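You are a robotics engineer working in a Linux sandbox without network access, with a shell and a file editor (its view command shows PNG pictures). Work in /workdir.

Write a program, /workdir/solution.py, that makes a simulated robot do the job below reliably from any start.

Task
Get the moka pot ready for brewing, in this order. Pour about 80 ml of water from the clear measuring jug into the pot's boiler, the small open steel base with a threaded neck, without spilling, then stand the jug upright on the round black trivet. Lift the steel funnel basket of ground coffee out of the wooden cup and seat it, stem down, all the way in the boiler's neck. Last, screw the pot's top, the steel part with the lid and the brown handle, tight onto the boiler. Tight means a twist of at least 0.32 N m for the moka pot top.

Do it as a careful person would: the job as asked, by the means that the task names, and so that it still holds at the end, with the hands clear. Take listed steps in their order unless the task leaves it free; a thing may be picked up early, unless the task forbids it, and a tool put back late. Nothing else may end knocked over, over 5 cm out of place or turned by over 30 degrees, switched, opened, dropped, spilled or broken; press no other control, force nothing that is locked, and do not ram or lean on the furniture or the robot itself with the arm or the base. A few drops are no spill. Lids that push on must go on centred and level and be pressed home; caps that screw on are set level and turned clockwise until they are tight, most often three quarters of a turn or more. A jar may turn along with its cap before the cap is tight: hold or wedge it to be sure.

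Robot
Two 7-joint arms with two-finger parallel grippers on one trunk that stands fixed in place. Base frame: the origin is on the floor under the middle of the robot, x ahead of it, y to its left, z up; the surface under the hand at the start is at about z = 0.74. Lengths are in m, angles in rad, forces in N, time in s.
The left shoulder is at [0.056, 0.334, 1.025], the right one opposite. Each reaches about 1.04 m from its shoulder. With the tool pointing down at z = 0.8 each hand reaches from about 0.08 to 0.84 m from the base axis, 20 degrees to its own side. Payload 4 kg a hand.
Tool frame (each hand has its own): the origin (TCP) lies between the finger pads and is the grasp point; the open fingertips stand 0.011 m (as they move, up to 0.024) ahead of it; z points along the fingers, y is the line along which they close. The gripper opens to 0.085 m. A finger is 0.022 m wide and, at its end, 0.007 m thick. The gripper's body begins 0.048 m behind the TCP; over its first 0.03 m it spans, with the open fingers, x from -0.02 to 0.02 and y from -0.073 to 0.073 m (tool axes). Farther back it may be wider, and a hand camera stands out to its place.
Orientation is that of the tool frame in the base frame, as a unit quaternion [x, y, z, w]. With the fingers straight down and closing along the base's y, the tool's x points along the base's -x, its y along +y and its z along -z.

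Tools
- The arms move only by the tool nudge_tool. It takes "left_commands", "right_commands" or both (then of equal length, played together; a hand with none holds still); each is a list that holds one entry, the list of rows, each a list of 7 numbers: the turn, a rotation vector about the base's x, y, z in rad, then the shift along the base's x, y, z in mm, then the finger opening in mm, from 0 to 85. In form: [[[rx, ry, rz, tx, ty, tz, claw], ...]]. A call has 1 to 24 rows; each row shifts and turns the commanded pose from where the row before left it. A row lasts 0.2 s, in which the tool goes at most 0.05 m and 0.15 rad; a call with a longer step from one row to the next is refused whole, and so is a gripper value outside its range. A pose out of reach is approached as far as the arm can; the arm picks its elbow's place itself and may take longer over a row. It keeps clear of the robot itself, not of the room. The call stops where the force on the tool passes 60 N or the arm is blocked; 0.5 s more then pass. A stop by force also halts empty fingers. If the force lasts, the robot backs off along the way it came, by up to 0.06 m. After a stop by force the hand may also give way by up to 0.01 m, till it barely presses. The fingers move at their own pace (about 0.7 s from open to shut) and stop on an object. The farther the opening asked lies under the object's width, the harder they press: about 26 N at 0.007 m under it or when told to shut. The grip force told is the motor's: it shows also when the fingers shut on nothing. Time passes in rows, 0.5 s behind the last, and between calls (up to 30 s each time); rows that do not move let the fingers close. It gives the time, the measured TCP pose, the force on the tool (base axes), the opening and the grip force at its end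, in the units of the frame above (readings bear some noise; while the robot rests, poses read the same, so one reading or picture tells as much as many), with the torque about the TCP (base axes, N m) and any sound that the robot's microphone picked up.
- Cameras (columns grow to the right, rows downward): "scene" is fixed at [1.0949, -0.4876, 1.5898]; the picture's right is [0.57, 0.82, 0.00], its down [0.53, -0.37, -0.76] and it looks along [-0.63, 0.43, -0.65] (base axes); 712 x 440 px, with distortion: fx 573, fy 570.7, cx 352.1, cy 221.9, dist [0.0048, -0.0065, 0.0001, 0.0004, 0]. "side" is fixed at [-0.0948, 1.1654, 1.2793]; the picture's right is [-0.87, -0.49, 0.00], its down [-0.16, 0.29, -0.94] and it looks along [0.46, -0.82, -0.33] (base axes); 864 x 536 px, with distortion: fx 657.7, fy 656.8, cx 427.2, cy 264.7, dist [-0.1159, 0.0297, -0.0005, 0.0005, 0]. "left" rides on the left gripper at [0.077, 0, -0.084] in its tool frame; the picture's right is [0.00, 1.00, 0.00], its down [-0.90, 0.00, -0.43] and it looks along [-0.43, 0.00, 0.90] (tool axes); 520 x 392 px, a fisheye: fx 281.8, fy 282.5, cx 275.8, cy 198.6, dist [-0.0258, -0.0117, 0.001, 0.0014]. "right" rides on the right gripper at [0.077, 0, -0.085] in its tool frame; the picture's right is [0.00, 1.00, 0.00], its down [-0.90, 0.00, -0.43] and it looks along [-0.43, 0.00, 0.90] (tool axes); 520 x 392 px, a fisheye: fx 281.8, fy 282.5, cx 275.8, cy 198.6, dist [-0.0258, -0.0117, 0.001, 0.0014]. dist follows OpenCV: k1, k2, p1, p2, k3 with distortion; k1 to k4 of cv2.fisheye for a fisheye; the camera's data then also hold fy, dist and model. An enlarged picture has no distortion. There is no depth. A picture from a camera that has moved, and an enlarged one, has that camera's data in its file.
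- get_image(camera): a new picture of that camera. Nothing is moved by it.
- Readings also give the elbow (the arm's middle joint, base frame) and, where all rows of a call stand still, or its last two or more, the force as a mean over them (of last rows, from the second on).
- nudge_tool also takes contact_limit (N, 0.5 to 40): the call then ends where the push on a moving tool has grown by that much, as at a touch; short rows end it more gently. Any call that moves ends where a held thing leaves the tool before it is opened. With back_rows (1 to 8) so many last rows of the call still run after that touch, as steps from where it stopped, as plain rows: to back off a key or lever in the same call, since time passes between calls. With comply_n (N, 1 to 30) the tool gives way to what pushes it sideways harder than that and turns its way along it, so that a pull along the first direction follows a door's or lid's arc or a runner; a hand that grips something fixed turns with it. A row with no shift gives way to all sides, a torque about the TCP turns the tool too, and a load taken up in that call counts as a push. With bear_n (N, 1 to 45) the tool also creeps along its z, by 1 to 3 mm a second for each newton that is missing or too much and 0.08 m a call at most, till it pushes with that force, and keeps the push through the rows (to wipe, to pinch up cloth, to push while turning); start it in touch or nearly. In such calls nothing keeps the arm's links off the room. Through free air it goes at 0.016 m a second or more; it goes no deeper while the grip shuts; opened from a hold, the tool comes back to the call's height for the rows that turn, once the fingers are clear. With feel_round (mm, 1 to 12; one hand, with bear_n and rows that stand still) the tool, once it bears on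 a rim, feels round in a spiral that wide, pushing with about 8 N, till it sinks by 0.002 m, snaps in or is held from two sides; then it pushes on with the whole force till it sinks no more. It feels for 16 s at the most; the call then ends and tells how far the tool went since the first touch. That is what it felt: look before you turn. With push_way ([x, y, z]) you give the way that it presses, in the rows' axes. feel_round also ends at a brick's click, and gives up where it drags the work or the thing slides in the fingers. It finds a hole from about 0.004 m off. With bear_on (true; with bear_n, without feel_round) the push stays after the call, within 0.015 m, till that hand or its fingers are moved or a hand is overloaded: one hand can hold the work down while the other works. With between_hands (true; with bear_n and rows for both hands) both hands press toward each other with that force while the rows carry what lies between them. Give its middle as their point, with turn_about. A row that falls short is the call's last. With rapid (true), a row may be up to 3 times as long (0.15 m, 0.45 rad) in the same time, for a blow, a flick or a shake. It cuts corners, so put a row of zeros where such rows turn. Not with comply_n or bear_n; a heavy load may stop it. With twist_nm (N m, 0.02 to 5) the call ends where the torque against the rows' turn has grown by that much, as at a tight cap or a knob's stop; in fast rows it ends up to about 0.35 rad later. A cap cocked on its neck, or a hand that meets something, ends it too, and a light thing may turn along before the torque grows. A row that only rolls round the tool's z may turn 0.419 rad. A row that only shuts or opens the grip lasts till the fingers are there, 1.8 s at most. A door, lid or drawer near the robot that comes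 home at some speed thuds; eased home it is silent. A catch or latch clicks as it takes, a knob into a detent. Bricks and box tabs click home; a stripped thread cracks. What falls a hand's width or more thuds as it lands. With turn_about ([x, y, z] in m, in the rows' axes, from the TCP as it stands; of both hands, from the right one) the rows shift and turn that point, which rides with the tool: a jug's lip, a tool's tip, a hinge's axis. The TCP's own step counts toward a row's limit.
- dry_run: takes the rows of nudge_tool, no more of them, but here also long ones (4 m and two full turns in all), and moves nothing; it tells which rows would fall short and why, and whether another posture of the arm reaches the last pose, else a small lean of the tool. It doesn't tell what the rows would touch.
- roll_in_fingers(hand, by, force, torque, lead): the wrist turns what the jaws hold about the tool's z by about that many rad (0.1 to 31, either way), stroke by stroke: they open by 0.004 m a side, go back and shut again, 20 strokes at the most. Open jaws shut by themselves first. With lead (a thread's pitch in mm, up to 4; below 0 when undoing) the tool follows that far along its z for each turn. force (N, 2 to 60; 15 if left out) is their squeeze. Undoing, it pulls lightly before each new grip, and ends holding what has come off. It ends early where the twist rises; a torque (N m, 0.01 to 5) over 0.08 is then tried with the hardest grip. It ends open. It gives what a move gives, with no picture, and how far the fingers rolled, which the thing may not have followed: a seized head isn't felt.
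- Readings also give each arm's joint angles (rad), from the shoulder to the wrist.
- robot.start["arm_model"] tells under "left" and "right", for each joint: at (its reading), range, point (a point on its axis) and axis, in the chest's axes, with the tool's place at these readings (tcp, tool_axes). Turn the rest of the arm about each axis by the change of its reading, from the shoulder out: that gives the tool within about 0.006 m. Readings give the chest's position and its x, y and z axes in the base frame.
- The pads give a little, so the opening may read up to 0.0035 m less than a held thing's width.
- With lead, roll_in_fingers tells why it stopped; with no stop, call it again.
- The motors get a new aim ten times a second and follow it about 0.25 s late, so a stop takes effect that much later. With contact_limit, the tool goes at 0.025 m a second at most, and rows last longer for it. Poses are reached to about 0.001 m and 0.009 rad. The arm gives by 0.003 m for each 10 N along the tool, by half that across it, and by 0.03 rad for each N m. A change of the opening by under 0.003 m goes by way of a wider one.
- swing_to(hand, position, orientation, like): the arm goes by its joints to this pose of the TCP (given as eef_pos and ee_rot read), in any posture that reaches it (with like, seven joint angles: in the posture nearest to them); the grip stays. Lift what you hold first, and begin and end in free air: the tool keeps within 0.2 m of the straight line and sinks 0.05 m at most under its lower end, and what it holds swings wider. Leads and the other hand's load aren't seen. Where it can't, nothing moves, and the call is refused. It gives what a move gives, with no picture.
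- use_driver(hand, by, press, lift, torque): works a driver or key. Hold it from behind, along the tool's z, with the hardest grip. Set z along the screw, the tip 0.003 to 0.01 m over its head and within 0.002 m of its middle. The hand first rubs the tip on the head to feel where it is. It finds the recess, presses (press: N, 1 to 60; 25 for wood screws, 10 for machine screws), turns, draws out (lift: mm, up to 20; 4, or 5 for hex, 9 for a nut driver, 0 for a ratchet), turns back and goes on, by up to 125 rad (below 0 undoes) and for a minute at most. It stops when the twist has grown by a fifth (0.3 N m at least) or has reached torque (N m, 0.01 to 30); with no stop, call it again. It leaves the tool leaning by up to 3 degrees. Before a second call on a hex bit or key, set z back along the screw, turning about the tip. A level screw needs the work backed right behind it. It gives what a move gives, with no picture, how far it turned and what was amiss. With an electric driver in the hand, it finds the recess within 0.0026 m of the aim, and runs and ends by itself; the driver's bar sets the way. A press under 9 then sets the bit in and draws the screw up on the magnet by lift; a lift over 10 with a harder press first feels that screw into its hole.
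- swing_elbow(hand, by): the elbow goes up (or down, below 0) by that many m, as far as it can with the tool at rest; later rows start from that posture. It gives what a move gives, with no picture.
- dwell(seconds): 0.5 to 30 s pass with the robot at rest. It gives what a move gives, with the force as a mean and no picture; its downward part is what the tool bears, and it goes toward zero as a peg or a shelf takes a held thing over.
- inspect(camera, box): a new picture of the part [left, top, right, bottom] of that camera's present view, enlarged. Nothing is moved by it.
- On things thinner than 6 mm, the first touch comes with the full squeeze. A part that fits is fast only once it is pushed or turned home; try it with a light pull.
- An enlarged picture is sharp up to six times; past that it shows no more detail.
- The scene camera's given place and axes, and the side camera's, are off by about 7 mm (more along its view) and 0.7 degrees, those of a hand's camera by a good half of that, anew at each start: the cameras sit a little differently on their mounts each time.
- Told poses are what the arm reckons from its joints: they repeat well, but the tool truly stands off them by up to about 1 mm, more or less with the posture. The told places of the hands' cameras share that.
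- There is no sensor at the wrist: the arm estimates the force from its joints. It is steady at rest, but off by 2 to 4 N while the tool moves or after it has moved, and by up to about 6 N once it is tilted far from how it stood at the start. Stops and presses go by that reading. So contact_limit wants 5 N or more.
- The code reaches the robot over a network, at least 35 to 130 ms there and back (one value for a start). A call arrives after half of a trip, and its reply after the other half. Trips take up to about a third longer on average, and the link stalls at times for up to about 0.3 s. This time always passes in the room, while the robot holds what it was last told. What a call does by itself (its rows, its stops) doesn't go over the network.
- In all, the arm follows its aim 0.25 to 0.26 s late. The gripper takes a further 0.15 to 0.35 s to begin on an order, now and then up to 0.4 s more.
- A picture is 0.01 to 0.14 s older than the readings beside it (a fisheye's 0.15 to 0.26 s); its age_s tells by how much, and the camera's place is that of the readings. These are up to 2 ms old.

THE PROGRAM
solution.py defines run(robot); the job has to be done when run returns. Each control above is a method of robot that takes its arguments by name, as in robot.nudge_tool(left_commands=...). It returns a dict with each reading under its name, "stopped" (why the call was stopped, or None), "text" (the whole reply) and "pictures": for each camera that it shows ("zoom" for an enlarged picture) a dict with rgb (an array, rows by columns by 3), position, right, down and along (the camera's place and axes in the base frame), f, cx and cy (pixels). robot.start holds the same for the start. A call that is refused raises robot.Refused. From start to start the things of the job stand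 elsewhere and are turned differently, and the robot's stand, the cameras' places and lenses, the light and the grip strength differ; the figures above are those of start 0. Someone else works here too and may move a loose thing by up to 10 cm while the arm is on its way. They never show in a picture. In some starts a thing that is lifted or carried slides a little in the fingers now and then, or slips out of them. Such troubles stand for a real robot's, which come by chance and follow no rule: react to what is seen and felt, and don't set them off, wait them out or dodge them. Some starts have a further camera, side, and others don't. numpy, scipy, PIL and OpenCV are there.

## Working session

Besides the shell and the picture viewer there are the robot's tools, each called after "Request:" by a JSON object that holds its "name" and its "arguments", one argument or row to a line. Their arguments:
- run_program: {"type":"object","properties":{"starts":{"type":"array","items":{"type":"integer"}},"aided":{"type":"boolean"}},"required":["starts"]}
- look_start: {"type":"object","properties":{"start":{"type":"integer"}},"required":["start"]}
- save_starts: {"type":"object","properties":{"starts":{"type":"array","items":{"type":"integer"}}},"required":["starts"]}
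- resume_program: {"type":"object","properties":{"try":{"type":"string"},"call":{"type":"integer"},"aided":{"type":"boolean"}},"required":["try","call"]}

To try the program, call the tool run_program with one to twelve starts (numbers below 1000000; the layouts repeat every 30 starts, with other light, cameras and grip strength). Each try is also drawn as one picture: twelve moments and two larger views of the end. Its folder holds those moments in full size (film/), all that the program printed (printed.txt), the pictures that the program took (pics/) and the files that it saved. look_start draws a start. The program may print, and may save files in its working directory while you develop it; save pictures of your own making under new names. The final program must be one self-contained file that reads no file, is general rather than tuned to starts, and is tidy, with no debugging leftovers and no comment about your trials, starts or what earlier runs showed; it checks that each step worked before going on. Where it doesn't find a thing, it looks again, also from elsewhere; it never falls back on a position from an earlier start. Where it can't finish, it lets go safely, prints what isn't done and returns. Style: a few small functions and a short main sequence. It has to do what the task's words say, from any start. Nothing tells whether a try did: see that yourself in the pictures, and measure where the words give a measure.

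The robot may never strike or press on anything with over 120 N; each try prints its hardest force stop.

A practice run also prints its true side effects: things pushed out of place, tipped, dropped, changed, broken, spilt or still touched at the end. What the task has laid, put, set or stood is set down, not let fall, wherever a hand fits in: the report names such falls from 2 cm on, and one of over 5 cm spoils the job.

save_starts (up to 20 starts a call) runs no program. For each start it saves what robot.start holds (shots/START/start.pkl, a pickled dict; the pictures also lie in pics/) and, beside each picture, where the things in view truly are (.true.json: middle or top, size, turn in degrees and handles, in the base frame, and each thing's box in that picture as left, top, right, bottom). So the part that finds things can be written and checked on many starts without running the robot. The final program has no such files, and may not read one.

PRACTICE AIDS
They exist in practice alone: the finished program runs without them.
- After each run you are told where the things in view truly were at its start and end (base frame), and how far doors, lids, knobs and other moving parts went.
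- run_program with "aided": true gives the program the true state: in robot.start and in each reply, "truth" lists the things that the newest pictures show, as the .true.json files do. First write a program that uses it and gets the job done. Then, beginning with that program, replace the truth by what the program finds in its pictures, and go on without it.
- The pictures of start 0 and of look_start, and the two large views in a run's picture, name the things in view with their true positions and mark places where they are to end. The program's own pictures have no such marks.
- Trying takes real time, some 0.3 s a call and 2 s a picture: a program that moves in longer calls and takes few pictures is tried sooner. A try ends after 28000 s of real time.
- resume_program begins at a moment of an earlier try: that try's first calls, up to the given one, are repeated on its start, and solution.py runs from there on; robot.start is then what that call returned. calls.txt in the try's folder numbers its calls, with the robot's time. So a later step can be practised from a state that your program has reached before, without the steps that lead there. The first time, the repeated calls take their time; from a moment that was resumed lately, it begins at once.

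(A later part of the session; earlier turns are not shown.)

```bash
cd /workdir; cat src/a_geometry.py src/b_vision.py
```

```text
import math
from collections import namedtuple
from functools import partial

import cv2
import numpy as np
from scipy.optimize import least_squares
from scipy.spatial.transform import Rotation

UP = np.array([0.0, 0.0, 1.0])
deg = math.radians
norm = np.linalg.norm


class Setback(Exception):
    """A step did not work out."""


# ---------------------------------------------------------------- geometry

def spin(vector):
    return Rotation.from_rotvec(vector).as_matrix()


def wrap(angle):
    return (angle + math.pi) % math.tau - math.pi


def heading(azimuth):
    return np.array([math.cos(azimuth), math.sin(azimuth), 0.0])


def bearing(vector):
    return math.atan2(vector[1], vector[0])


def at_height(point, z):
    return np.array([point[0], point[1], z])


def nearby(*distances):
    """Level shifts: none, and by each distance in eight ways."""
    return [np.zeros(3)] + [far * heading(way * math.pi / 4) for far in distances for way in range(8)]


def tipped(azimuth, tilt=0.0):
    """Axes of an upright thing that faces the azimuth and is tipped forward."""
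    return spin(UP * azimuth) @ spin([0, tilt, 0])


def pointing(azimuth, lean=0.0):
    """Tool axes: camera side toward the azimuth, fingers leaning that way from straight down."""
    return tipped(azimuth, -lean) @ np.diag([1.0, -1.0, -1.0])


class Pose:
    """A place and axes; `@` carries points or another pose out of its frame."""

    def __init__(self, p=(0, 0, 0), R=np.eye(3)):
        self.p, self.R = np.array(p, float), np.array(R, float)

    def __matmul__(self, other):
        if isinstance(other, Pose):
            return Pose(self @ other.p, self.R @ other.R)
        return np.asarray(other, float) @ self.R.T + self.p

    def __add__(self, shift):
        return Pose(self.p + shift, self.R)

    def tilt(self):
        return math.acos(np.clip(self.R[2, 2], -1, 1))

    def upright(self, place):
        """An upright pose at the place that faces the same way."""
        return Pose(place, tipped(bearing(self.R[:, 0])))

    def inverse(self):
        return Pose(-self.p @ self.R, self.R.T)

    @staticmethod
    def putting(own_point, place, R):
        """The pose with axes R that has its own point at the place."""
        return Pose(place - R @ np.asarray(own_point, float), R)


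# ---------------------------------------------------------------- pictures

EYE = np.array([0.077, 0.0, -0.0845])       # a hand camera's place and line of sight, tool frame
GAZE = np.array([-0.4307, 0.0, 0.9025])
DROOP = math.atan2(-GAZE[0], GAZE[2])


class View:
    """A hand camera's picture as brightness and warmth (red against blue), read at points in space."""

    def __init__(self, picture, tool, mount=Pose()):
        axes = np.array([picture["right"], picture["down"], picture["along"]]).T
        self.picture, self.tool = picture, tool
        self.told = tool.inverse() @ Pose(picture["position"], Rotation.from_matrix(axes).as_matrix())
        self.pose = tool @ self.told @ mount
        rgb = picture["rgb"].astype(np.float32) + 6
        self.layers = np.dstack([np.log(rgb.mean(2)), (rgb[..., 0] - rgb[..., 2]) / rgb.sum(2)])

    def pixels(self, points):
        lens = self.picture
        x, y, z = np.moveaxis((self.pose.inverse() @ points).astype(np.float32), -1, 0)
        if lens.get("model") == "fisheye":
            off = np.hypot(x, y) + 1e-9
            angle = np.arctan2(off, z)
            scale = angle * np.polyval([*lens["dist"][::-1], 1], angle ** 2) / off
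        else:
            scale = 1 / np.maximum(z, 1e-3)
        return lens["cx"] + lens["f"] * x * scale, lens["cy"] + lens.get("fy", lens["f"]) * y * scale

    def reader(self, near, grain):
        """A function from points to (brightness, warmth), smoothed to the grain; NaN outside."""
        layers = cv2.GaussianBlur(self.layers, (0, 0),
                                  max(0.3, 0.4 * grain * self.picture["f"] / norm(near - self.pose.p)))

        def read(points):
            u, v = (np.atleast_2d(a).astype(np.float32) for a in self.pixels(points))
            return np.moveaxis(cv2.remap(layers, u, v, cv2.INTER_LINEAR, borderValue=(np.nan, np.nan)), -1, 0)
        return read


def ring(radius, z=0.0, count=32):
    angles = np.linspace(-math.pi, math.pi, count, endpoint=False)
    radii = radius(angles) if callable(radius) else radius
    return np.stack([radii * np.cos(angles), radii * np.sin(angles), np.full(count, z)], -1)


def sure(lead, scale):
    """How clearly, from -1 to 1, the leads of each candidate are above zero."""
    return np.nan_to_num(np.tanh(lead / scale)).mean(-1)


def rate(views, match, base, offsets, grain, pivot=(0, 0, 0)):
    """How well the pictures match a thing at each offset (shift, turn about the pivot) from base."""
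    scores = np.zeros(len(offsets))
    for view in views:
        read = view.reader(base.p, grain)
        for first in range(0, len(offsets), 4000):
            part = offsets[first:first + 4000]
            turns = (base.R @ spin(part[:, 3:])).transpose(0, 2, 1)
            places = (base @ (part[:, :3] + pivot))[:, None]
            scores[first:first + 4000] += match(lambda points: read((points - pivot) @ turns + places), grain)
    return scores / len(views)


def lattice(counts, steps):
    axes = [np.arange(-count, count + 1) * step for count, step in zip(counts, steps)]
    return np.stack(np.meshgrid(*axes, indexing="ij"), -1).reshape(-1, 6)


def fit(views, match, base, spans, grain=0.002, lever=0.05, pivot=(0, 0, 0), drag=0.0):
    """The best matching pose about the spans (x, y, z, then turns) round base, and its score less drag * shift."""
    spans, best, pivot = np.array(spans, float), np.zeros(6), np.array(pivot, float)
    units = np.array([1, 1, 1, 1 / lever, 1 / lever, 1 / lever])
    counts, step = np.ceil(spans / (grain * units)), grain
    for _ in range(12):
        offsets = best + lattice(counts, step * units)
        scores = rate(views, match, base, offsets, max(step, 0.0006), pivot) - drag * norm(offsets[:, :3], axis=1)
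        moved, best = np.abs((offsets[scores.argmax()] - best) / units).max(), offsets[scores.argmax()]
        if moved < (counts.max() - 0.5) * step:
            step /= 2
        if step < 0.0001:
            break
        counts = (spans > 0) * 2
    return base @ Pose.putting(pivot, best[:3] + pivot, spin(best[3:])), scores.max()


def true_mount(views, necks):
    """How a camera sits off its told pose, from where it saw the boiler's neck in several views."""
    rays = [view.pose.inverse() @ neck for view, neck in zip(views, necks)]

    def misfit(guess):
        mount, neck = Pose(guess[:3], spin(guess[3:6])), [*guess[6:], TABLE + BOILER_HEIGHT]
        misses = [np.cross((view.tool @ view.told @ mount).inverse() @ neck, ray / norm(ray))
                  for view, ray in zip(views, rays)]
        return np.r_[np.ravel(misses) / 0.0005, guess[:3] / 0.003, guess[3:6] / 0.006]
    result = least_squares(misfit, np.r_[np.zeros(6), necks[0][:2]], x_scale=0.001)
    return Pose(result.x[:3], spin(result.x[3:6])), np.abs(result.fun[:-6]).max() * 0.0005


# ---------------------------------------------------------------- the things and how they look
# Each match takes `see` (points in the thing's frame -> brightness, warmth) and the grain in metres.

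TABLE, NEAR_EDGE = 0.74, 0.27         # the table's height, and the least x at which a thing is well on it
NECK_RADIUS, BOILER_HEIGHT = 0.026, 0.0615
TRIVET_RADIUS, TRIVET_HEIGHT = 0.072, 0.014
LID_RADIUS, LID_HEIGHT = 0.0408, 0.092
FLANGE_RADII = (0.0244, 0.0274)
JUG_HEIGHT = 0.145
WATER_RADIUS = 0.034


def match_neck(see, grain):
    """The boiler's bright rim round its darker inside; origin in the middle of the rim."""
    return sure(see(ring(NECK_RADIUS + grain))[0] - see(ring(NECK_RADIUS - grain))[0], 0.9)


def match_near_neck(see, grain):
    """From close above: the half of the rim that faces x, whose dark top ends at the bright thread."""
    inner, outer = (see(ring(0.0275 + side * grain, 0, 48)[13:36])[0] for side in (-1, 1))
    return sure(outer - inner, 0.9)


def match_boiler(see, grain):
    inside, shoulder = see(ring(0.014, 0, 12)), see(ring(0.032, -0.016, 12))
    table = see(ring(0.06, -BOILER_HEIGHT, 12))
    return (3 * match_neck(see, grain) + sure(table[1] - inside[1], 0.06)
            + sure(shoulder[0] - inside[0], 0.5) + sure(table[0] - inside[0] + 0.2, 0.3)) / 6


def match_trivet(see, grain):
    """A colourless slatted disc on the wood; origin in the middle of its top."""
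    edge, table = (see(ring(TRIVET_RADIUS + side * (grain + 0.001), -0.003)) for side in (-1, 1))
    slats = see(ring(0.045))
    return np.minimum(sure(table[1] - edge[1] + 0.1 * (table[0] - edge[0]), 0.08),
                      0.6 + 0.4 * sure(0.1 - slats[1], 0.04))


def match_lid(see, grain):
    """A round steel lid; origin in the middle of its edge."""
    inner, outer = see(ring(LID_RADIUS - grain)), see(ring(LID_RADIUS + grain))
    return sure(np.abs(inner[0] - outer[0]) + 3 * (outer[1] - inner[1]), 0.6)


def match_top(see, grain):
    knob, steel = see(ring(0.0065, 0.024, 16)), see(ring(0.029, 0.003, 16))
    return (2 * match_lid(see, grain) + sure(knob[1] - steel[1], 0.08) + sure(0.07 - steel[1], 0.04)) / 4


def match_held_top(see, grain):
    """The lid and its dark knob as the camera of the hand that holds it sees them, x toward that camera."""
    inner, outer = (see(ring(0.0092 + side * grain, 0, 16) @ tipped(0, deg(56)).T + 0.0225 * UP) for side in (-1, 1))
    return (2 * match_lid(see, grain) + sure(outer[0] - inner[0], 0.4)) / 3


def match_top_handle(see, grain):
    """The top's steel arm and brown handle along its x, the spout opposite."""
    def stands_out(points, aside):
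        points = np.array(points)
        return see(points), (see(points + [0, aside, 0]) + see(points - [0, aside, 0])) / 2
    arm, beside_arm = stands_out([[x, 0, -0.001] for x in (0.044, 0.047, 0.05, 0.053)], 0.009)
    grip, beside_grip = stands_out([[x, 0, -0.004] for x in (0.06, 0.063, 0.066, 0.069)], 0.013)
    spout, beside_spout = stands_out([[x, 0, -0.003] for x in (-0.043, -0.045)], 0.02)
    return (sure(beside_arm[1] - arm[1], 0.1) + sure(0.07 - arm[1], 0.04) + sure(grip[1] - 0.07, 0.04)
            + sure(grip[1] - beside_grip[1], 0.1) + sure(beside_spout[0] - spout[0], 0.5)) / 5


def match_jar(see, grain):
    """A jar's plain bright lid; origin in the middle of its top."""
    inner, outer, middle = see(ring(0.042 - grain)), see(ring(0.046 + grain)), see(ring(0.02))
    return np.minimum(sure(inner[0] - outer[0], 0.3), sure(0.05 - middle[1], 0.03))


def match_funnel(see, grain):
    """A steel flange round brown grounds; origin in the middle of the flange."""
    low, high = FLANGE_RADII
    inset = min(grain, (high - low) / 2)
    within, inner, outer, beyond = (see(ring(r, 0, 40)) for r in (low - grain, low + inset, high - inset, high + grain))
    grounds = see(ring(0.014, 0, 40))
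    edges = (2 * sure(inner[0] - within[0], 0.7) + sure(np.abs(outer[0] - beyond[0]), 0.5)) / 3
    return np.minimum(edges, sure(grounds[1] - inner[1] - 0.08, 0.05))


def jug_rim(grow, spout=0.0125):
    return ring(lambda a: 0.0592 + grow + spout * np.exp(-np.abs(a / 0.27) ** 1.5), JUG_HEIGHT - 0.001, 64)


def match_rim(see, grain, spout=0.0125):
    """The jug's rim, a dark and colourless line; origin under the jug's axis, x toward the spout."""
    wide = 0.0012 + 1.5 * grain
    line, inner, outer = (np.tensordot([1, 3], see(jug_rim(grow, spout)), 1) for grow in (0, -wide, wide))
    return sure(np.minimum(inner, outer) - line, 0.3)


def match_held_rim(see, grain):
    """The rim from low behind: a dark line at the back, and further on the edge of the paler glass."""
    wide, forward = 0.0012 + 1.5 * grain, ring(1.0, 0, 64)[:, :1]
    line, inner, outer = (see(jug_rim(grow) + (0.001 + grow * forward) * UP) for grow in (0, -wide, wide))
    dark = np.minimum(*(np.tensordot([1, 3], beside - line, 1) for beside in (inner, outer)))
    return sure(np.where(forward[:, 0] < -0.5, dark, inner[0] - line[0] + 3 * (outer[1] - inner[1])), 0.4)


def match_jug(see, grain):
    water, table = see(ring(0.044, 0.033, 16)), see(ring(0.064, 0.033, 16))
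    return (2 * match_rim(see, grain, 0) + sure(table[1] - water[1], 0.08)) / 3


def water_level(view, neck):
    """The water's height over the table, from its far edge against the boiler's dark wall; 0 where none shows."""
    eye, heights = view.pose.p, np.arange(0.004, 0.046, 0.00025)
    arc = ring(WATER_RADIUS, 0, 160)[50:111] @ tipped(bearing(neck - eye)).T
    edges = at_height(neck, TABLE) + arc + heights[:, None, None] * UP
    in_mouth = eye + (edges - eye) * (neck[2] - eye[2]) / (edges[..., 2:] - eye[2])
    hidden = norm(in_mouth - neck, axis=-1) > NECK_RADIUS - 0.0015
    profile = np.ma.median(np.ma.array(view.reader(neck, 0.0006)(edges)[0], mask=hidden), axis=1).filled(np.nan)
    steps = np.nan_to_num(np.correlate(profile, np.repeat([0.1, 0, -0.1], [10, 1, 10]), "valid"))
    return heights[steps.argmax() + 10] if steps.max() > 0.3 and steps.argmax() > 2 else 0.0
```

```bash
cd /workdir; cat src/c_arm.py
```

```text
# ---------------------------------------------------------------- arms

UPPER_ARM, FOREARM, HAND = 0.421, 0.314, 0.31
INWARD, WRIST_RANGES, WRIST_SPAN = 1.65, (3.05, 2.04, 3.05), (0.26, 0.725)
CRUISE, SWING_FLOOR = 1.02, 0.975
PINCH_WIDTHS = {"jug": 0.0216, "funnel": 2 * FLANGE_RADII[1], "top": 2 * LID_RADIUS}
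BALLS = {                                    # what moves, covered by balls: x, y, z, radius in its own frame
    "hand": [[0, -0.04, 0.005, 0.015], [0, 0.04, 0.005, 0.015], [0, -0.045, -0.04, 0.025], [0, 0.045, -0.04, 0.025],
             [-0.01, 0, -0.1, 0.05], [0.08, 0, -0.1, 0.025], [0, 0, -0.2, 0.05], [0, 0, -0.31, 0.06]],
    "jug": [[0, 0, 0.05, 0.058], [0, 0, 0.11, 0.061], [0.055, 0, 0.135, 0.02], [0.03, 0, 0.016, 0.028],
            [-0.088, 0, 0.05, 0.014], [-0.088, 0, 0.125, 0.014]],
    "funnel": [[0, 0, -0.01, 0.03], [0, 0, -0.05, 0.008]],
    "top": [[0, 0, -0.015, 0.046], [0, 0, -0.068, 0.038], [0.062, 0, -0.03, 0.028]],
}
TRUNK = [[0, 0, 2, 0.06], [0.06, 0.33, 1.2, 0.08], [0.06, -0.33, 1.2, 0.08]]      # x, y, top, radius


class Arm:
    def __init__(self, robot, side):
        self.robot, self.side = robot, side
        self.sign = 1 if side == "right" else -1
        self.shoulder = np.array([0.056, -0.334 * self.sign, 1.025])
        self.opening, self.mount, self.failed = 85.0, Pose(), []
        self.wrist_flipped = False                   # whether slanting poses are to be taken with the wrist bent back
        self.holding, self.held = None, Pose()       # the name of what it holds, and that thing's pose in the tool
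        self.read(robot.start)
        self.lens = View(robot.start["pictures"][side], self.pose)

    def read(self, reply):
        def get(name):
            return np.array(reply[f"{self.side}_{name}"], float)
        self.pose = Pose(get("eef_pos"), Rotation.from_quat(get("ee_rot")).as_matrix())
        self.force, self.torque, self.elbow = get("wrist_force"), get("ft_torque"), get("elbow")
        self.width, self.roll = float(get("grip_width")), self.sign * get("joint angles")[6]

    def call(self, tool, **arguments):
        reply = getattr(self.robot, tool)(**arguments)
        if self.side + "_eef_pos" in reply:
            self.read(reply)
        return reply

    def commands(self, rows):
        return {self.side + "_commands": [[[*map(float, row), self.opening] for row in rows]]}

    def send(self, rows, **limits):
        """Play rows of turn and shift; returns why they were stopped, or None."""
        for first in range(0, len(rows), 24):
            stopped = self.call("nudge_tool", **self.commands(rows[first:first + 24]), **limits)["stopped"]
            if stopped:
                return stopped

    def move(self, *poses, step=0.04, turn=0.13, **limits):
        """Go through the poses and settle; returns why the move was stopped, or None."""
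        return self.send(rows_through([self.pose, *poses], step, turn) + [np.zeros(6)], **limits)

    def go(self, *poses, **pace):
        """A move that has to arrive."""
        stopped = self.move(*poses, **pace)
        if not stopped and apart(self.pose, poses[-1]) > 0.003:
            stopped = self.move(poses[-1], **pace)
        if stopped or apart(self.pose, poses[-1]) > 0.01:
            self.give_up(poses[-1], stopped or "out of reach")

    def give_up(self, goal, why):
        self.failed.append(goal)
        raise Setback(f"the {self.side} hand does not get where it should ({why})")

    def has_failed(self, goal):
        return any(apart(goal, other) < 0.06 for other in self.failed)

    def route(self, goal, floor, bow=0.0):
        """Poses that cross over toward the goal at the floor height, as far as the reach allows, bowed to the left."""
        def raised(pose):
            higher = [pose + UP * lift for lift in np.arange(floor - pose.p[2], 0, -0.01)]
            return next((high for high in higher if self.strain(high) < max(0.95, self.strain(pose))), pose)
        start, end = raised(self.pose), raised(goal)
        (lean0, twist0), (lean1, twist1) = lean_and_twist(start), lean_and_twist(end)
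        upright = max(norm(lean0), norm(lean1)) < deg(35)
        about = upright * (self.plane(end) + self.roll_at(end) - self.plane(start) - self.roll)
        turn, shift = about + wrap(twist1 - twist0 - about), end.p - start.p
        return [Pose(start.p + shift * u + 4 * u * (1 - u) * bow * np.cross(UP, shift),
                     pointing(twist0 + turn * u) @ spin(lean0 + (lean1 - lean0) * u)) for u in np.linspace(0, 1, 13)]

    def fly(self, goal, floor=CRUISE, bow=0.0, **pace):
        """Rise to the floor height, cross over, and come down to the goal."""
        way = self.route(goal, floor, bow)[::2]
        if not self.holding and min(way[0].p[2], way[-1].p[2]) > SWING_FLOOR and self.swing(way[0], way[-1]):
            return self.go(goal, **pace) if apart(self.pose, goal) > 0.003 else None
        trial = self.commands(rows_through([self.pose, *way, goal], 1, 1))
        if not self.has_failed(goal) and "fall short" in self.call("dry_run", **trial)["text"]:
            self.give_up(goal, "the way is out of reach")
        self.go(*way, goal, **pace)
        sunk = self.shoulder[2] + UPPER_ARM * math.cos(self.posture(goal)[1]) - self.elbow[2]
        if sunk > 0.02:
            self.call("swing_elbow", hand=self.side, by=float(min(sunk, 0.3)))

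    def swing(self, start, end):
        """Cross by the joints, which leaves the elbow up; says whether the robot would."""
        if apart(self.pose, start) > 0.003:
            self.move(start)
        like = self.posture(end) * np.resize([self.sign, 1], 7)
        try:
            self.call("swing_to", hand=self.side, position=end.p.tolist(), like=like.tolist(),
                      orientation=Rotation.from_matrix(end.R).as_quat().tolist())
        except self.robot.Refused:
            return False
        return True

    def rest(self):
        """Go out of the way, to where the camera overlooks this side of the table."""
        self.fly(Pose([0.36, -0.6 * self.sign, 1.18], pointing(deg(20) * self.sign, deg(22))), floor=1.15)

    def grip(self, millimetres):
        self.opening = float(millimetres)
        self.send([np.zeros(6)])

    def shut_on(self, name, pose):
        self.grip(0)
        self.holding, self.held = name, self.pose.inverse() @ pose
        self.held.p[1] = 0
        self.check_grip()

    def has_grip(self):
        return abs(self.width - PINCH_WIDTHS[self.holding]) < 0.006

    def check_grip(self):
        if not self.has_grip():
            raise Setback(f"the {self.holding} is not in the fingers")

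    def let_go(self, opening, *retreat):
        self.grip(opening)
        self.holding = None
        self.move(*retreat, step=0.015)

    def load(self):
        """The pose of the held thing."""
        return self.pose @ self.held

    def placing(self, pose):
        """The tool pose that gives the held thing this pose."""
        return pose @ self.held.inverse()

    def look(self, target=None, size=None):
        """The hand camera's whole view, or an enlarged one of a ball round the target."""
        if target is None:
            return View(self.call("get_image", camera=self.side)["pictures"][self.side], self.pose, self.mount)
        own, corner = self.pose.inverse() @ target, np.array(self.lens.layers.shape[1::-1]) - 1
        half = np.clip(self.lens.picture["f"] * size / norm(own - EYE), 20, corner.min() / 2)
        middle = np.clip(self.lens.pixels(self.lens.tool @ own), half, corner - half)
        reply = self.call("inspect", camera=self.side, box=[int(edge) for edge in (*middle - half, *middle + half)])
        return View(reply["pictures"]["zoom"], self.pose, self.mount)

    def plane(self, pose):
        return bearing(wrist(pose) - self.shoulder)

    def posture(self, pose):
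        """The joint angles, counted as the right arm's are, that give a tool pose with the elbow up."""
        span = wrist(pose) - self.shoulder
        elbow = math.acos(np.clip((span @ span - UPPER_ARM ** 2 - FOREARM ** 2) / (2 * UPPER_ARM * FOREARM), -1, 1))
        shoulder = (math.acos(span[2] / norm(span))
                    - math.atan2(FOREARM * math.sin(elbow), UPPER_ARM + FOREARM * math.cos(elbow)))
        hand = tipped(bearing(span), shoulder + elbow).T @ pose.R
        rough = wrap(lean_and_twist(pose)[1] - bearing(span))
        if self.wrist_flipped and pose.R[2, 2] > -0.8:
            side, rough = -1, 0
        else:
            side = math.copysign(1, math.cos(bearing(hand[2]) - rough))
        return np.array([bearing(span), shoulder, 0, elbow, -bearing(side * hand[:, 2]),
                         side * math.acos(np.clip(hand[2, 2], -1, 1)), rough + wrap(bearing(side * hand[2]) - rough)])

    def roll_at(self, pose):
        return self.posture(pose)[6]

    def strain(self, pose):
        """How near a tool pose comes to the arm's limits, with the elbow up: 1 is at them."""
        joints, span = self.posture(pose), norm(wrist(pose) - self.shoulder)
        return max(self.sign * joints[0] / INWARD, *np.abs(joints[4:]) / WRIST_RANGES,
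                   abs(2 * span - sum(WRIST_SPAN)) / np.ptp(WRIST_SPAN))

    def burden(self, poses, pillars=()):
        """A cost of tool poses for nearing the arm's limits or bringing the hand near the pillars."""
        strain = max(map(self.strain, poses))
        return (0.2 * strain + (max(0, strain - 0.75) / 0.2) ** 2 + 1.5 * any(map(self.has_failed, poses))
                + crowding(poses, BALLS["hand"], [*pillars, *TRUNK]))


def wrist(pose):
    return pose.p - HAND * pose.R[:, 2]


def apart(one, other):
    """The distance of two poses, a radian counting as 0.2 m."""
    return max(norm(one.p - other.p), 0.2 * Rotation.from_matrix(one.R.T @ other.R).magnitude())


def rows_through(poses, step, turn):
    rows = []
    for last, pose in zip(poses, poses[1:]):
        shift, rotation = pose.p - last.p, Rotation.from_matrix(pose.R @ last.R.T).as_rotvec()
        count = max(1, math.ceil(max(norm(shift) / step, norm(rotation) / turn)))
        rows += [np.r_[rotation, shift * 1000] / count] * count
    return rows


def lean_and_twist(pose):
    """A tool pose as its lean from straight down (a rotation vector in its own axes) and its azimuth."""
    axis = np.cross(-UP, pose.R[:, 2])
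    lean = axis / (norm(axis) + 1e-12) * math.atan2(norm(axis), -pose.R[2, 2])
    return lean @ pose.R, bearing(spin(-lean) @ pose.R[:, 0])


def crowding(poses, balls, pillars, total=max):
    """A cost for balls (x, y, z, radius), carried by the poses, that come near pillars (x, y, top, radius)."""
    if not len(pillars):
        return 0.0
    balls, pillars = np.array(balls), np.array(pillars)
    offsets = np.array([pose @ balls[:, :3] for pose in poses])[:, :, None] - pillars[:, :3]
    beside = np.maximum(norm(offsets[..., :2], axis=-1) - pillars[:, 3], 0)
    gaps = (np.hypot(beside, np.maximum(offsets[..., 2], 0)) - balls[:, 3:]).min(axis=(1, 2))
    return total((np.maximum(0, 0.03 - gaps) / 0.015) ** 2)


def viewpoint(target, distance, R, sight=GAZE):
    """The tool pose with axes R from which the camera has the target along the given line of sight."""
    return Pose.putting(EYE + distance * np.asarray(sight), target, R)
```

```bash
cd /workdir; cat src/d_find.py src/e_jug.py
```

```text
# ---------------------------------------------------------------- finding things

def settle_jug(view, pose):
    pose, _ = fit([view], partial(match_rim, spout=0), pose, [0.008, 0.008, 0.006, 0, 0, 0])
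    pose, _ = fit([view], match_rim, pose, [0.002, 0.002, 0.002, 0, 0, math.pi], lever=0.07)
    return fit([view], match_rim, pose, [0.002, 0.002, 0.002, 0, 0, 0.05], 0.001, 0.07)


def settle_top(view, pose):
    return fit([view], match_top_handle, pose, [0, 0, 0, 0, 0, math.pi])[0], rate(
        [view], match_top, pose, np.zeros((1, 6)), 0.001)[0]


def settle_funnel(view, pose):
    return fit([view], match_funnel, pose, [0.002, 0.002, 0, 0.25, 0.25, 0], 0.001, 0.02)


# match, height of the thing's origin, radius of a picture of it, least score in a wide and in a near view, finer fit
Kind = namedtuple("Kind", "match height size hint enough settle", defaults=[None])
KINDS = {
    "jug": Kind(match_jug, TABLE, 0.1, 0.22, 0.36, settle_jug),
    "boiler": Kind(match_boiler, TABLE + BOILER_HEIGHT, 0.05, 0.3, 0.45),
    "trivet": Kind(match_trivet, TABLE + TRIVET_HEIGHT, 0.1, 0.42, 0.5),
    "funnel": Kind(match_funnel, TABLE + 0.088, 0.055, 0.18, 0.5, settle_funnel),
    "top": Kind(match_top, TABLE + LID_HEIGHT, 0.085, 0.39, 0.55, settle_top),
    "jar": Kind(match_jar, TABLE + 0.131, 0.07, 0.6, 0.55),
}
PILLARS = {                                  # x, y, top, radius in each thing's frame
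    "jug": [[0, 0, JUG_HEIGHT, 0.061], [0.05, 0, JUG_HEIGHT, 0.023], [-0.085, 0, 0.14, 0.017]],
    "boiler": [[0, 0, 0, 0.04]], "funnel": [[0, 0, 0.008, 0.048]], "jar": [[0, 0, 0, 0.05]],
    "top": [[0, 0, 0.032, 0.045], [0.06, 0, 0, 0.02]], "trivet": [[0, 0, 0, TRIVET_RADIUS]],
}
STATIONS = [                                 # hand, camera's x and y, the fingers' lean
    ("right", 0.33, -0.28, 22), ("left", 0.33, 0.26, 22), ("left", 0.62, 0.16, 32), ("right", 0.52, -0.2, 25),
    ("right", 0.3, -0.48, 15), ("left", 0.32, 0.46, 15), ("left", 0.4, 0.06, 15), ("right", 0.68, -0.05, 32)]


class Bench:
    """The two arms, and where the things were last seen."""

    def __init__(self, robot):
        self.robot, self.left, self.right = robot, Arm(robot, "left"), Arm(robot, "right")
        self.places, self.kinds, self.lost = {}, dict(KINDS), {"jug", "boiler", "trivet", "funnel", "top"}
        self.vain_searches = 0
        self.doubted = np.zeros(3)                       # the place that a last look did not bear out
        self.poured_to = deg(52)                         # the jug's tilt up to which nothing more runs out
        self.screwer, self.turned = None, 0.0            # the hand that screws the top on, and how far it has
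        self.twists = []                                 # the twist that it has felt on the way

    def pillars(self, *but):
        return [[*self.places[name] @ part[:3], part[3]] for name, parts in PILLARS.items()
                if name in self.places and name not in but for part in parts]

    def confirm(self, arm, name, place):
        """Fit the thing in an enlarged picture of the place; says whether it is there."""
        kind = self.kinds[name]
        view = arm.look(place + UP * JUG_HEIGHT * (name == "jug"), kind.size)
        pose, score = fit([view], kind.match, Pose(place), [0.02, 0.02, 0, 0, 0, 0])
        if kind.settle:
            pose, score = kind.settle(view, pose)
        if score < kind.enough or abs(pose.p[2] - place[2]) > 0.015:
            return False
        self.places[name] = pose
        self.lost.discard(name)
        return True

    def scan(self, arm, view, name, middle, reach):
        """Try the likeliest spots of a wide view, within the reach (x, y) of the middle."""
        kind = self.kinds[name]
        offsets = lattice(np.r_[np.array(reach) / 0.004, np.zeros(4)].round(), [0.004] * 6)
        base = Pose(at_height(middle, kind.height))
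        scores = rate([view], kind.match, base, offsets, 0.003)
        for _ in range(3):
            best = offsets[scores.argmax()]
            if scores.max() > kind.hint and self.confirm(arm, name, base @ best[:3]):
                return True
            scores[norm(offsets - best, axis=1) < 0.04] = -1
        return False

    def survey(self):
        """Look over the table with the free hands, from one station after another, till nothing is missing."""
        for side, x, y, lean in STATIONS:
            arm = getattr(self, side)
            if self.lost and not arm.holding:
                arm.fly(Pose.putting(EYE, [x, y, 1.3], pointing(0, deg(lean))), floor=1.15)
                view = arm.look()
                for name in sorted(self.lost):
                    self.scan(arm, view, name, [x + 0.13, y], [0.24, 0.4])
        for arm in (self.left, self.right):
            if not arm.holding:
                arm.rest()
        self.vain_searches = self.vain_searches + 1 if self.lost else 0
        if self.lost:
            raise Setback("could not find the " + " or the ".join(sorted(self.lost)))

    def refind(self, arm, name):
        """Find a thing where it was or near there, if need be from other spots; returns how far it has moved."""
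        before, start = self.places[name], arm.pose
        last = at_height(before.p, self.kinds[name].height)
        if not (self.confirm(arm, name, last) or self.scan(arm, arm.look(), name, last, [0.14, 0.14])):
            high = start + 0.1 * UP
            for spot in sorted((high + shift for shift in nearby(0.08)[1::2]), key=arm.strain)[:3]:
                arm.move(high, spot, step=0.02)
                found = self.scan(arm, arm.look(), name, last, [0.14, 0.14])
                if found:
                    break
            arm.move(high, step=0.02)
            if not found:
                self.lost.add(name)
                raise Setback(f"lost sight of the {name}")
        return norm(self.places[name].p - before.p)

    def bring(self, arm, goal, short=0.0):
        """Take an empty hand to the goal high up, a loaded one to it or short of it by a low way that is clear."""
        if not arm.holding:
            return arm.fly(goal)
        pillars, low = [*self.pillars(arm.holding), *TRUNK], min(arm.pose.p[2], goal.p[2])

        def cost(choice):
            way = arm.route(goal, *choice)
            loads, places = [pose @ arm.held for pose in way], [pose.p for pose in (arm.pose, *way, goal)]
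            return (arm.burden(way) + crowding(way, BALLS["hand"], pillars, sum)
                    + crowding(loads, BALLS[arm.holding], pillars, sum) + 12 * choice[0]
                    + 3 * norm(np.diff(places, axis=0), axis=1).sum() + 30 * max(0, *(NEAR_EDGE - load.p[0] for load in loads)))
        choice = min(((low + lift, bow) for lift in (0, 0.025, 0.05, 0.08, 0.12, 0.17, 0.23)
                      for bow in (0, -0.12, 0.12, -0.25, 0.25, -0.45, 0.45)), key=cost)
        if not short:
            return arm.fly(goal, *choice, step=0.024, turn=0.08)
        stops = [pose for pose in arm.route(goal, *choice) if norm((pose.p - goal.p)[:2]) > short]
        if stops:
            self.bring(arm, stops[-1])

    def close_in(self, arm, name, plan):
        """Go to the lookout that the plan gives for the thing's place, till the thing is seen to have stayed."""
        for _ in range(4):
            self.bring(arm, plan(self.places[name]))
            if self.refind(arm, name) < 0.02:
                return self.places[name]
        raise Setback(f"the {name} keeps moving")

    def make_sure(self, arm, name):
        """A last look, past whatever is in the way by now, that the thing is still where it was."""
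        kind, place = self.kinds[name], self.places[name]
        seen, score = fit([arm.look(place.p, kind.size)], kind.match, place, [0.012, 0.012, 0, 0, 0, 0])
        if (score < 0.25 or norm(seen.p - place.p) > 0.008) and norm(self.doubted - place.p) > 0.005:
            self.doubted = place.p
            raise Setback(f"the {name} seems to have been moved")

    def note(self, name, pose, looks_like=None):
        """Keep where a thing has been put, and what it looks like there."""
        self.places[name] = pose
        self.kinds[name] = (looks_like or self.kinds[name])._replace(height=pose.p[2])

    def true_up_camera(self, arm):
        """Find how the hand's camera really sits by looking at the boiler from all round."""
        views, necks = [], []
        for twist, distance, aside in ((-100, 0.27, 20), (-60, 0.42, 0), (0, 0.27, -20), (60, 0.42, -20),
                                       (100, 0.27, 20), (40, 0.3, 0)):
            neck = self.places["boiler"].p
            sight = spin([deg(aside), 0, 0]) @ spin([0, deg(8), 0]) @ GAZE
            facing = pointing(bearing(neck - arm.shoulder) + deg(twist), deg(20))
            leans = [deg(lean) * heading(deg(way)) for lean in (0, 12, 24) for way in range(0, 360, 45)]
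            arm.fly(min((viewpoint(neck, distance, spin(lean) @ facing, sight) for lean in leans),
                        key=lambda pose: arm.burden([pose], self.pillars())), floor=0.98)
            view = arm.look(neck, 0.05)
            pose, score = fit([view], match_neck, Pose(neck), [0.016, 0.016, 0.004, 0, 0, 0])
            if score > 0.4:
                views, necks = views + [view], necks + [pose.p]
            elif self.refind(arm, "boiler") > 0.02:
                raise Setback("the boiler has moved")
        mount, miss = true_mount(views, necks) if len(views) > 4 else (None, math.inf)
        if miss > 0.002:
            raise Setback(f"the {arm.side} camera's views of the boiler do not agree")
        arm.mount = mount
        self.refind(arm, "boiler")
        arm.rest()


# ---------------------------------------------------------------- the jug

LIP, TOE = np.array([0.0725, 0, JUG_HEIGHT]), np.array([0.0525, 0, 0])
FROM_BEHIND = Pose([-0.096, 0, 0.108], pointing(0, deg(75)))        # the tool in the jug's frame
FROM_ABOVE = [Pose([-0.089, 0, 0.125], pointing(0, deg(-15))), Pose([-0.089, 0, 0.125], pointing(math.pi, deg(15)))]
CARRY_TILT = deg(45)    # tipped so, the jug hangs almost under the pinch on its handle and hardly twists it
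WANTED_ML, ML_PER_RADIAN, BOILER_FLOOR = 80.0, 1100.0, 0.0045


def rocked(jug, tilt):
    """The upright jug, tipped forward over the front of its foot."""
    return Pose.putting(TOE, jug @ TOE, jug.R @ tipped(0, tilt))


def hovering(arm, jug, hold=FROM_BEHIND):
    """The jug just above where it stands, tipped as near to the carrying tilt as the arm's reach allows."""
    poses = [rocked(jug, CARRY_TILT - deg(less)) + 0.025 * UP for less in (0, 5, 10, 15)]
    return min(poses, key=lambda pose: max(0.8, arm.strain(pose @ hold)))


def carry_over(bench, jug, short=0.0):
    arm = bench.right
    bench.bring(arm, arm.placing(hovering(arm, jug, arm.held.inverse())), short)


def pick_burden(bench, jug):
    """The cost of taking the jug from behind, or of leaving it, where it stands so."""
    hover, pillars = hovering(bench.right, jug), bench.pillars("jug", "trivet")
    hand = [jug @ (FROM_BEHIND + [-0.06, 0, 0]), jug @ FROM_BEHIND, hover @ FROM_BEHIND]
    return (bench.right.burden(hand, pillars) + crowding([jug, hover], BALLS["jug"], pillars)
            + CARRY_TILT - hover.tilt() + 5 * max(0, -jug.R[:, 0] @ heading(deg(70))))


def plan_turn(bench, jug):
    """The tool poses that slide the jug round by its handle till it can be taken from behind."""
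    arm, pillars, facing, plans = bench.right, bench.pillars("jug"), bearing(jug.R[:, 0]), []
    goals = [(azimuth, shift) for azimuth in np.radians(np.arange(20, 130, 10)) for shift in nearby(0.05)]
    costs = [pick_burden(bench, Pose(jug.p + shift, tipped(azimuth))) + 6 * norm(shift) for azimuth, shift in goals]
    for index in np.argsort(costs)[:12]:
        azimuth, shift = goals[index]
        short = wrap(azimuth - facing)
        for angle in (short, short - math.copysign(math.tau, short)):
            jugs = [Pose(jug.p + shift * min(1, 2 * u), tipped(facing + angle * u)) for u in np.linspace(0, 1, 17)]
            for hold in FROM_ABOVE:
                hand = [pose @ hold for pose in jugs]
                jump = np.abs(np.diff([arm.roll_at(pose) for pose in hand])).max()
                plans.append((costs[index] + arm.burden(hand, pillars) + 0.1 * abs(angle) + 100 * (jump > 1)
                              + crowding(jugs[2:], BALLS["jug"], pillars), hand))
    return min(plans, key=lambda plan: plan[0])[1]


def turn_jug(bench):
    arm = bench.right

    def lookout(jug):
        twist = lean_and_twist(plan_turn(bench, jug)[0])[1]
        return min((viewpoint(jug @ (JUG_HEIGHT * UP), 0.27, pointing(twist, deg(lean))) for lean in (5, 15, 25)),
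                   key=arm.strain)
    jug = bench.close_in(arm, "jug", lookout)
    hand = plan_turn(bench, jug)
    arm.fly(hand[0] + UP * 0.06, floor=0.97)
    arm.go(hand[0], step=0.005, contact_limit=12)
    arm.shut_on("jug", jug)
    arm.move(*hand, step=0.012, turn=0.1)
    bench.places["jug"] = arm.load().upright(at_height(arm.load().p, jug.p[2]))
    arm.let_go(50, arm.pose + UP * 0.07)


def see_held_jug(arm, watcher=None):
    """Note how the jug lies in the fingers; a second camera in front of it makes that exact."""
    arm.check_grip()
    jug, pinch, near = arm.load(), arm.held.inverse().p, [0.002, 0.002, 0.002, 0, 0.3, 0]
    views = [arm.look(jug @ (JUG_HEIGHT * UP), 0.09)]
    seen, score = fit(views, match_held_rim, jug, near, lever=0.1, pivot=pinch, drag=10)
    if score < 0.45:
        seen, _ = fit(views, match_held_rim, jug, [0.015, 0, 0.045, 0, 0.35, 0], lever=0.1, pivot=pinch, drag=5)
        seen, score = fit(views, match_held_rim, seen, near, lever=0.1, pivot=pinch, drag=10)
    if score < 0.3:
        raise Setback("cannot make out the jug in the hand")
    if watcher:
        view = watcher.look(seen @ (JUG_HEIGHT * UP), 0.09)
        seen, _ = fit([view], match_rim, seen, [0.012, 0.006, 0, 0, 0, 0], drag=10)
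    if max(norm(seen @ LIP - jug @ LIP), apart(seen, jug) / 2) > (0.004 if watcher else 0.007):
        arm.held = arm.pose.inverse() @ seen
    if norm(arm.held.inverse().p - FROM_BEHIND.p) > 0.018 or apart(arm.held.inverse(), FROM_BEHIND) > 0.09:
        raise Setback("the jug has slid far in the fingers")


def take_jug(bench):
    arm = bench.right
    arm.opening = 50.0
    if pick_burden(bench, bench.places["jug"]) > 0.7:
        turn_jug(bench)
    jug = bench.close_in(arm, "jug", lambda jug: jug @ Pose([-0.1, 0, 0.24], pointing(0, deg(55))))
    if pick_burden(bench, jug) > 2:
        raise Setback("the jug's handle is out of reach")
    arm.go(jug @ (FROM_BEHIND + [-0.05, 0, 0.07]), step=0.025)
    arm.go(jug @ (FROM_BEHIND + [-0.04, 0, 0]), jug @ FROM_BEHIND, step=0.005, contact_limit=12)
    arm.shut_on("jug", arm.pose @ FROM_BEHIND.inverse())
    hover = hovering(arm, jug)
    rocking = [rocked(jug, tilt) for tilt in np.linspace(0, hover.tilt(), 10)]
    arm.go(*map(arm.placing, [*rocking, hover]), step=0.01, turn=0.05)
    see_held_jug(arm)


def set_jug_down(bench, jug):
    """Rock the jug upright on the front of its foot, which also undoes a sag in the fingers, and leave it backward."""
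    arm, hold = bench.right, bench.right.held.inverse()
    sag = FROM_BEHIND.tilt() - hold.tilt()
    arc = [Pose(rocked(jug, tilt) @ hold.p, rocked(jug, max(tilt, sag)).R @ hold.R)
           for tilt in np.linspace(CARRY_TILT, 0, 10)]

    def follow(poses, lift):
        nearest = np.argmin([norm((pose.p - arm.pose.p)[:2]) for pose in poses])
        arm.move(*[pose + UP * lift for pose in poses[nearest:]], step=0.006, turn=0.045, contact_limit=20)
        return apart(arm.pose, poses[-1] + UP * lift) < 0.008
    upright = any(follow(arc, lift) for lift in (0.003, 0.018, 0.035))
    if not (upright and arm.move(arc[-1] + UP * -0.02, step=0.002, contact_limit=10)):
        follow(arc[::-1], 0.035)
        raise Setback("the jug does not come to stand")
    arm.move(arm.pose + UP * 0.002)
    bench.note("jug", jug)
    back = arm.pose + -0.05 * jug.R[:, 0]
    arm.let_go(50, back, back + UP * 0.08)


def park_jug(bench, arm):
    """Stand the jug on a free spot of the table near where it is."""
    here = arm.load().upright(at_height(arm.load().p, TABLE))

    def cost(jug):
        return (pick_burden(bench, jug) + crowding([jug], BALLS["jug"], bench.pillars("jug"))
                + 6 * norm(jug.p - here.p) + 100 * max(0, NEAR_EDGE - jug.p[0]))
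    jug = min((here + shift for shift in nearby(0.06, 0.12, 0.18)), key=cost)
    carry_over(bench, jug)
    set_jug_down(bench, jug)


def pouring(neck, azimuth, tilt):
    """The jug with its lip low over the boiler's mouth and its foot clear of the table."""
    R = tipped(azimuth, tilt)
    height = max(neck[2] + 0.014, TABLE + 0.022 + (R @ (LIP - TOE))[2])
    return Pose.putting(LIP, at_height(neck - 0.007 * heading(azimuth), height), R)


def waiting(neck, azimuth):
    """The jug a little short of the boiler, before the pour and after it."""
    return pouring(neck, azimuth, CARRY_TILT) + (0.003 * UP - 0.07 * heading(azimuth))


def plan_pour(bench):
    """Which way the spout is to face, and from where the left hand is to watch the boiler fill."""
    arm, neck, pillars = bench.right, bench.places["boiler"].p, bench.pillars("jug", "boiler")

    def pour_cost(azimuth):
        jugs = [waiting(neck, azimuth), *(pouring(neck, azimuth, deg(tilt)) for tilt in (45, 58, 70))]
        return (arm.burden([arm.placing(jug) for jug in jugs], pillars) + crowding(jugs, BALLS["jug"], pillars)
                + (azimuth - deg(90)) ** 2 + 30 * max(0, NEAR_EDGE - jugs[0].p[0]))
    azimuth = min(np.radians(np.arange(40, 150, 5)), key=pour_cost)
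    watches = [(turn, viewpoint(neck, distance, pointing(azimuth + math.pi + turn, deg(38) + DROOP)))
               for turn in np.radians(np.arange(-70, 71, 10)) for distance in (0.3, 0.38)]
    return azimuth, min(watches, key=lambda watch: bench.left.burden([watch[1]], pillars) + 0.3 * watch[0] ** 2)[1]


def bring_jug(bench):
    """Carry the jug up to the boiler, the left hand watching; returns the way that the spout faces."""
    left, right = bench.left, bench.right
    for _ in range(4):
        bench.close_in(left, "boiler", lambda neck: plan_pour(bench)[1])
        azimuth = plan_pour(bench)[0]
        bench.bring(right, right.placing(waiting(bench.places["boiler"].p, azimuth)))
        see_held_jug(right)
        if bench.refind(left, "boiler") < 0.015:
            return azimuth
    raise Setback("the boiler keeps moving")


def millilitres(arm, neck):
    """The water in the boiler, as the arm's camera sees it."""
    view = arm.look(neck, 0.045)
    seen, score = fit([view], match_neck, Pose(neck), [0.004, 0.004, 0, 0, 0, 0], 0.001)
    if score < 0.3 or norm(seen.p - neck) > 0.005:
        raise Setback("the boiler has moved")
    return max(0.0, water_level(view, seen.p) - BOILER_FLOOR) * math.pi * WATER_RADIUS ** 2 * 1e6


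def trickle(bench, azimuth, water):
    """Tip the jug a little further whenever the flow ebbs, and back once the boiler nears the wanted level."""
    left, right, neck = bench.left, bench.right, bench.places["boiler"].p

    def tip(*tilts, step=0.012, turn=0.05):
        return right.move(*[right.placing(pouring(neck, azimuth, tilt)) for tilt in tilts], step=step, turn=turn)

    def tip_and_watch(*tilts):
        """Returns the tilt that the jug has come to, after making up for a slide in the fingers."""
        if tilts[-1] > deg(72) or tip(*tilts):
            raise Setback("the pour does not go as it should")
        see_held_jug(right, left)
        tilt = min(tilts[-1], right.load().tilt())
        if apart(right.load(), pouring(neck, azimuth, tilt)) > 0.003:
            tip(tilt)
        return tilt
    tilt, rise = deg(50), 0.0
    try:
        tilt = tip_and_watch(CARRY_TILT, tilt)
        while water + 0.5 * np.clip(rise, 0, 12) < WANTED_ML - 2:
            if rise < 3:
                further = np.clip(0.8 * (WANTED_ML - water) / ML_PER_RADIAN, deg(0.5), deg(1.5))
                tilt = tip_and_watch(max(tilt + further, min(tilt + deg(4), bench.poured_to)))
            else:
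                right.call("dwell", seconds=0.5)
            before, water = water, millilitres(left, neck)
            rise = water - before
    finally:
        bench.poured_to = max(bench.poured_to, tilt - deg(2))
        tip(*np.linspace(tilt - deg(6), CARRY_TILT, 3))
        right.move(right.placing(waiting(neck, azimuth)), step=0.015)


def pour_water(bench):
    if not bench.right.holding:
        take_jug(bench)
    azimuth, neck = bring_jug(bench), bench.places["boiler"].p
    water = millilitres(bench.left, neck)
    if water < WANTED_ML - 9:
        trickle(bench, azimuth, water)
        water = millilitres(bench.left, neck)
    if water < WANTED_ML - 9:
        raise Setback("the boiler holds too little water")
    print(f"The boiler holds about {water:.0f} ml of water" + (", which is too much." if water > WANTED_ML + 15 else "."))


def plan_stand(bench):
    """How the jug is to stand on the trivet: within the arm's reach, and clear of the work at the boiler."""
    trivet, neck = bench.places["trivet"].p, bench.places["boiler"].p
    jugs = [Pose(trivet + shift * heading(bearing(trivet - neck)), tipped(azimuth))
            for azimuth in np.radians(np.arange(-20, 160, 5)) for shift in (0, 0.012)]
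    return min(jugs, key=lambda jug: pick_burden(bench, jug) + 20 * norm(jug.p - trivet)
               + crowding([jug], BALLS["jug"], [[*neck[:2], 1.0, 0.08]]))


def stand_jug(bench):
    left, right = bench.left, bench.right
    left.rest()
    if not right.holding:
        take_jug(bench)
    if norm(right.load().p - bench.places["trivet"].p) < 0.14:
        bench.bring(right, right.placing(waiting(bench.places["boiler"].p, plan_pour(bench)[0])))
    see_held_jug(right)
    carry_over(bench, plan_stand(bench), short=0.13)
    bench.refind(left, "trivet")
    jug = plan_stand(bench)
    carry_over(bench, jug)
    see_held_jug(right)
    set_jug_down(bench, jug)
    right.go(jug @ Pose([-0.11, 0, 0.24], pointing(0, deg(58))))
    if bench.refind(right, "jug") > 0.025:
        raise Setback("the jug does not stand in the middle of the trivet")
```

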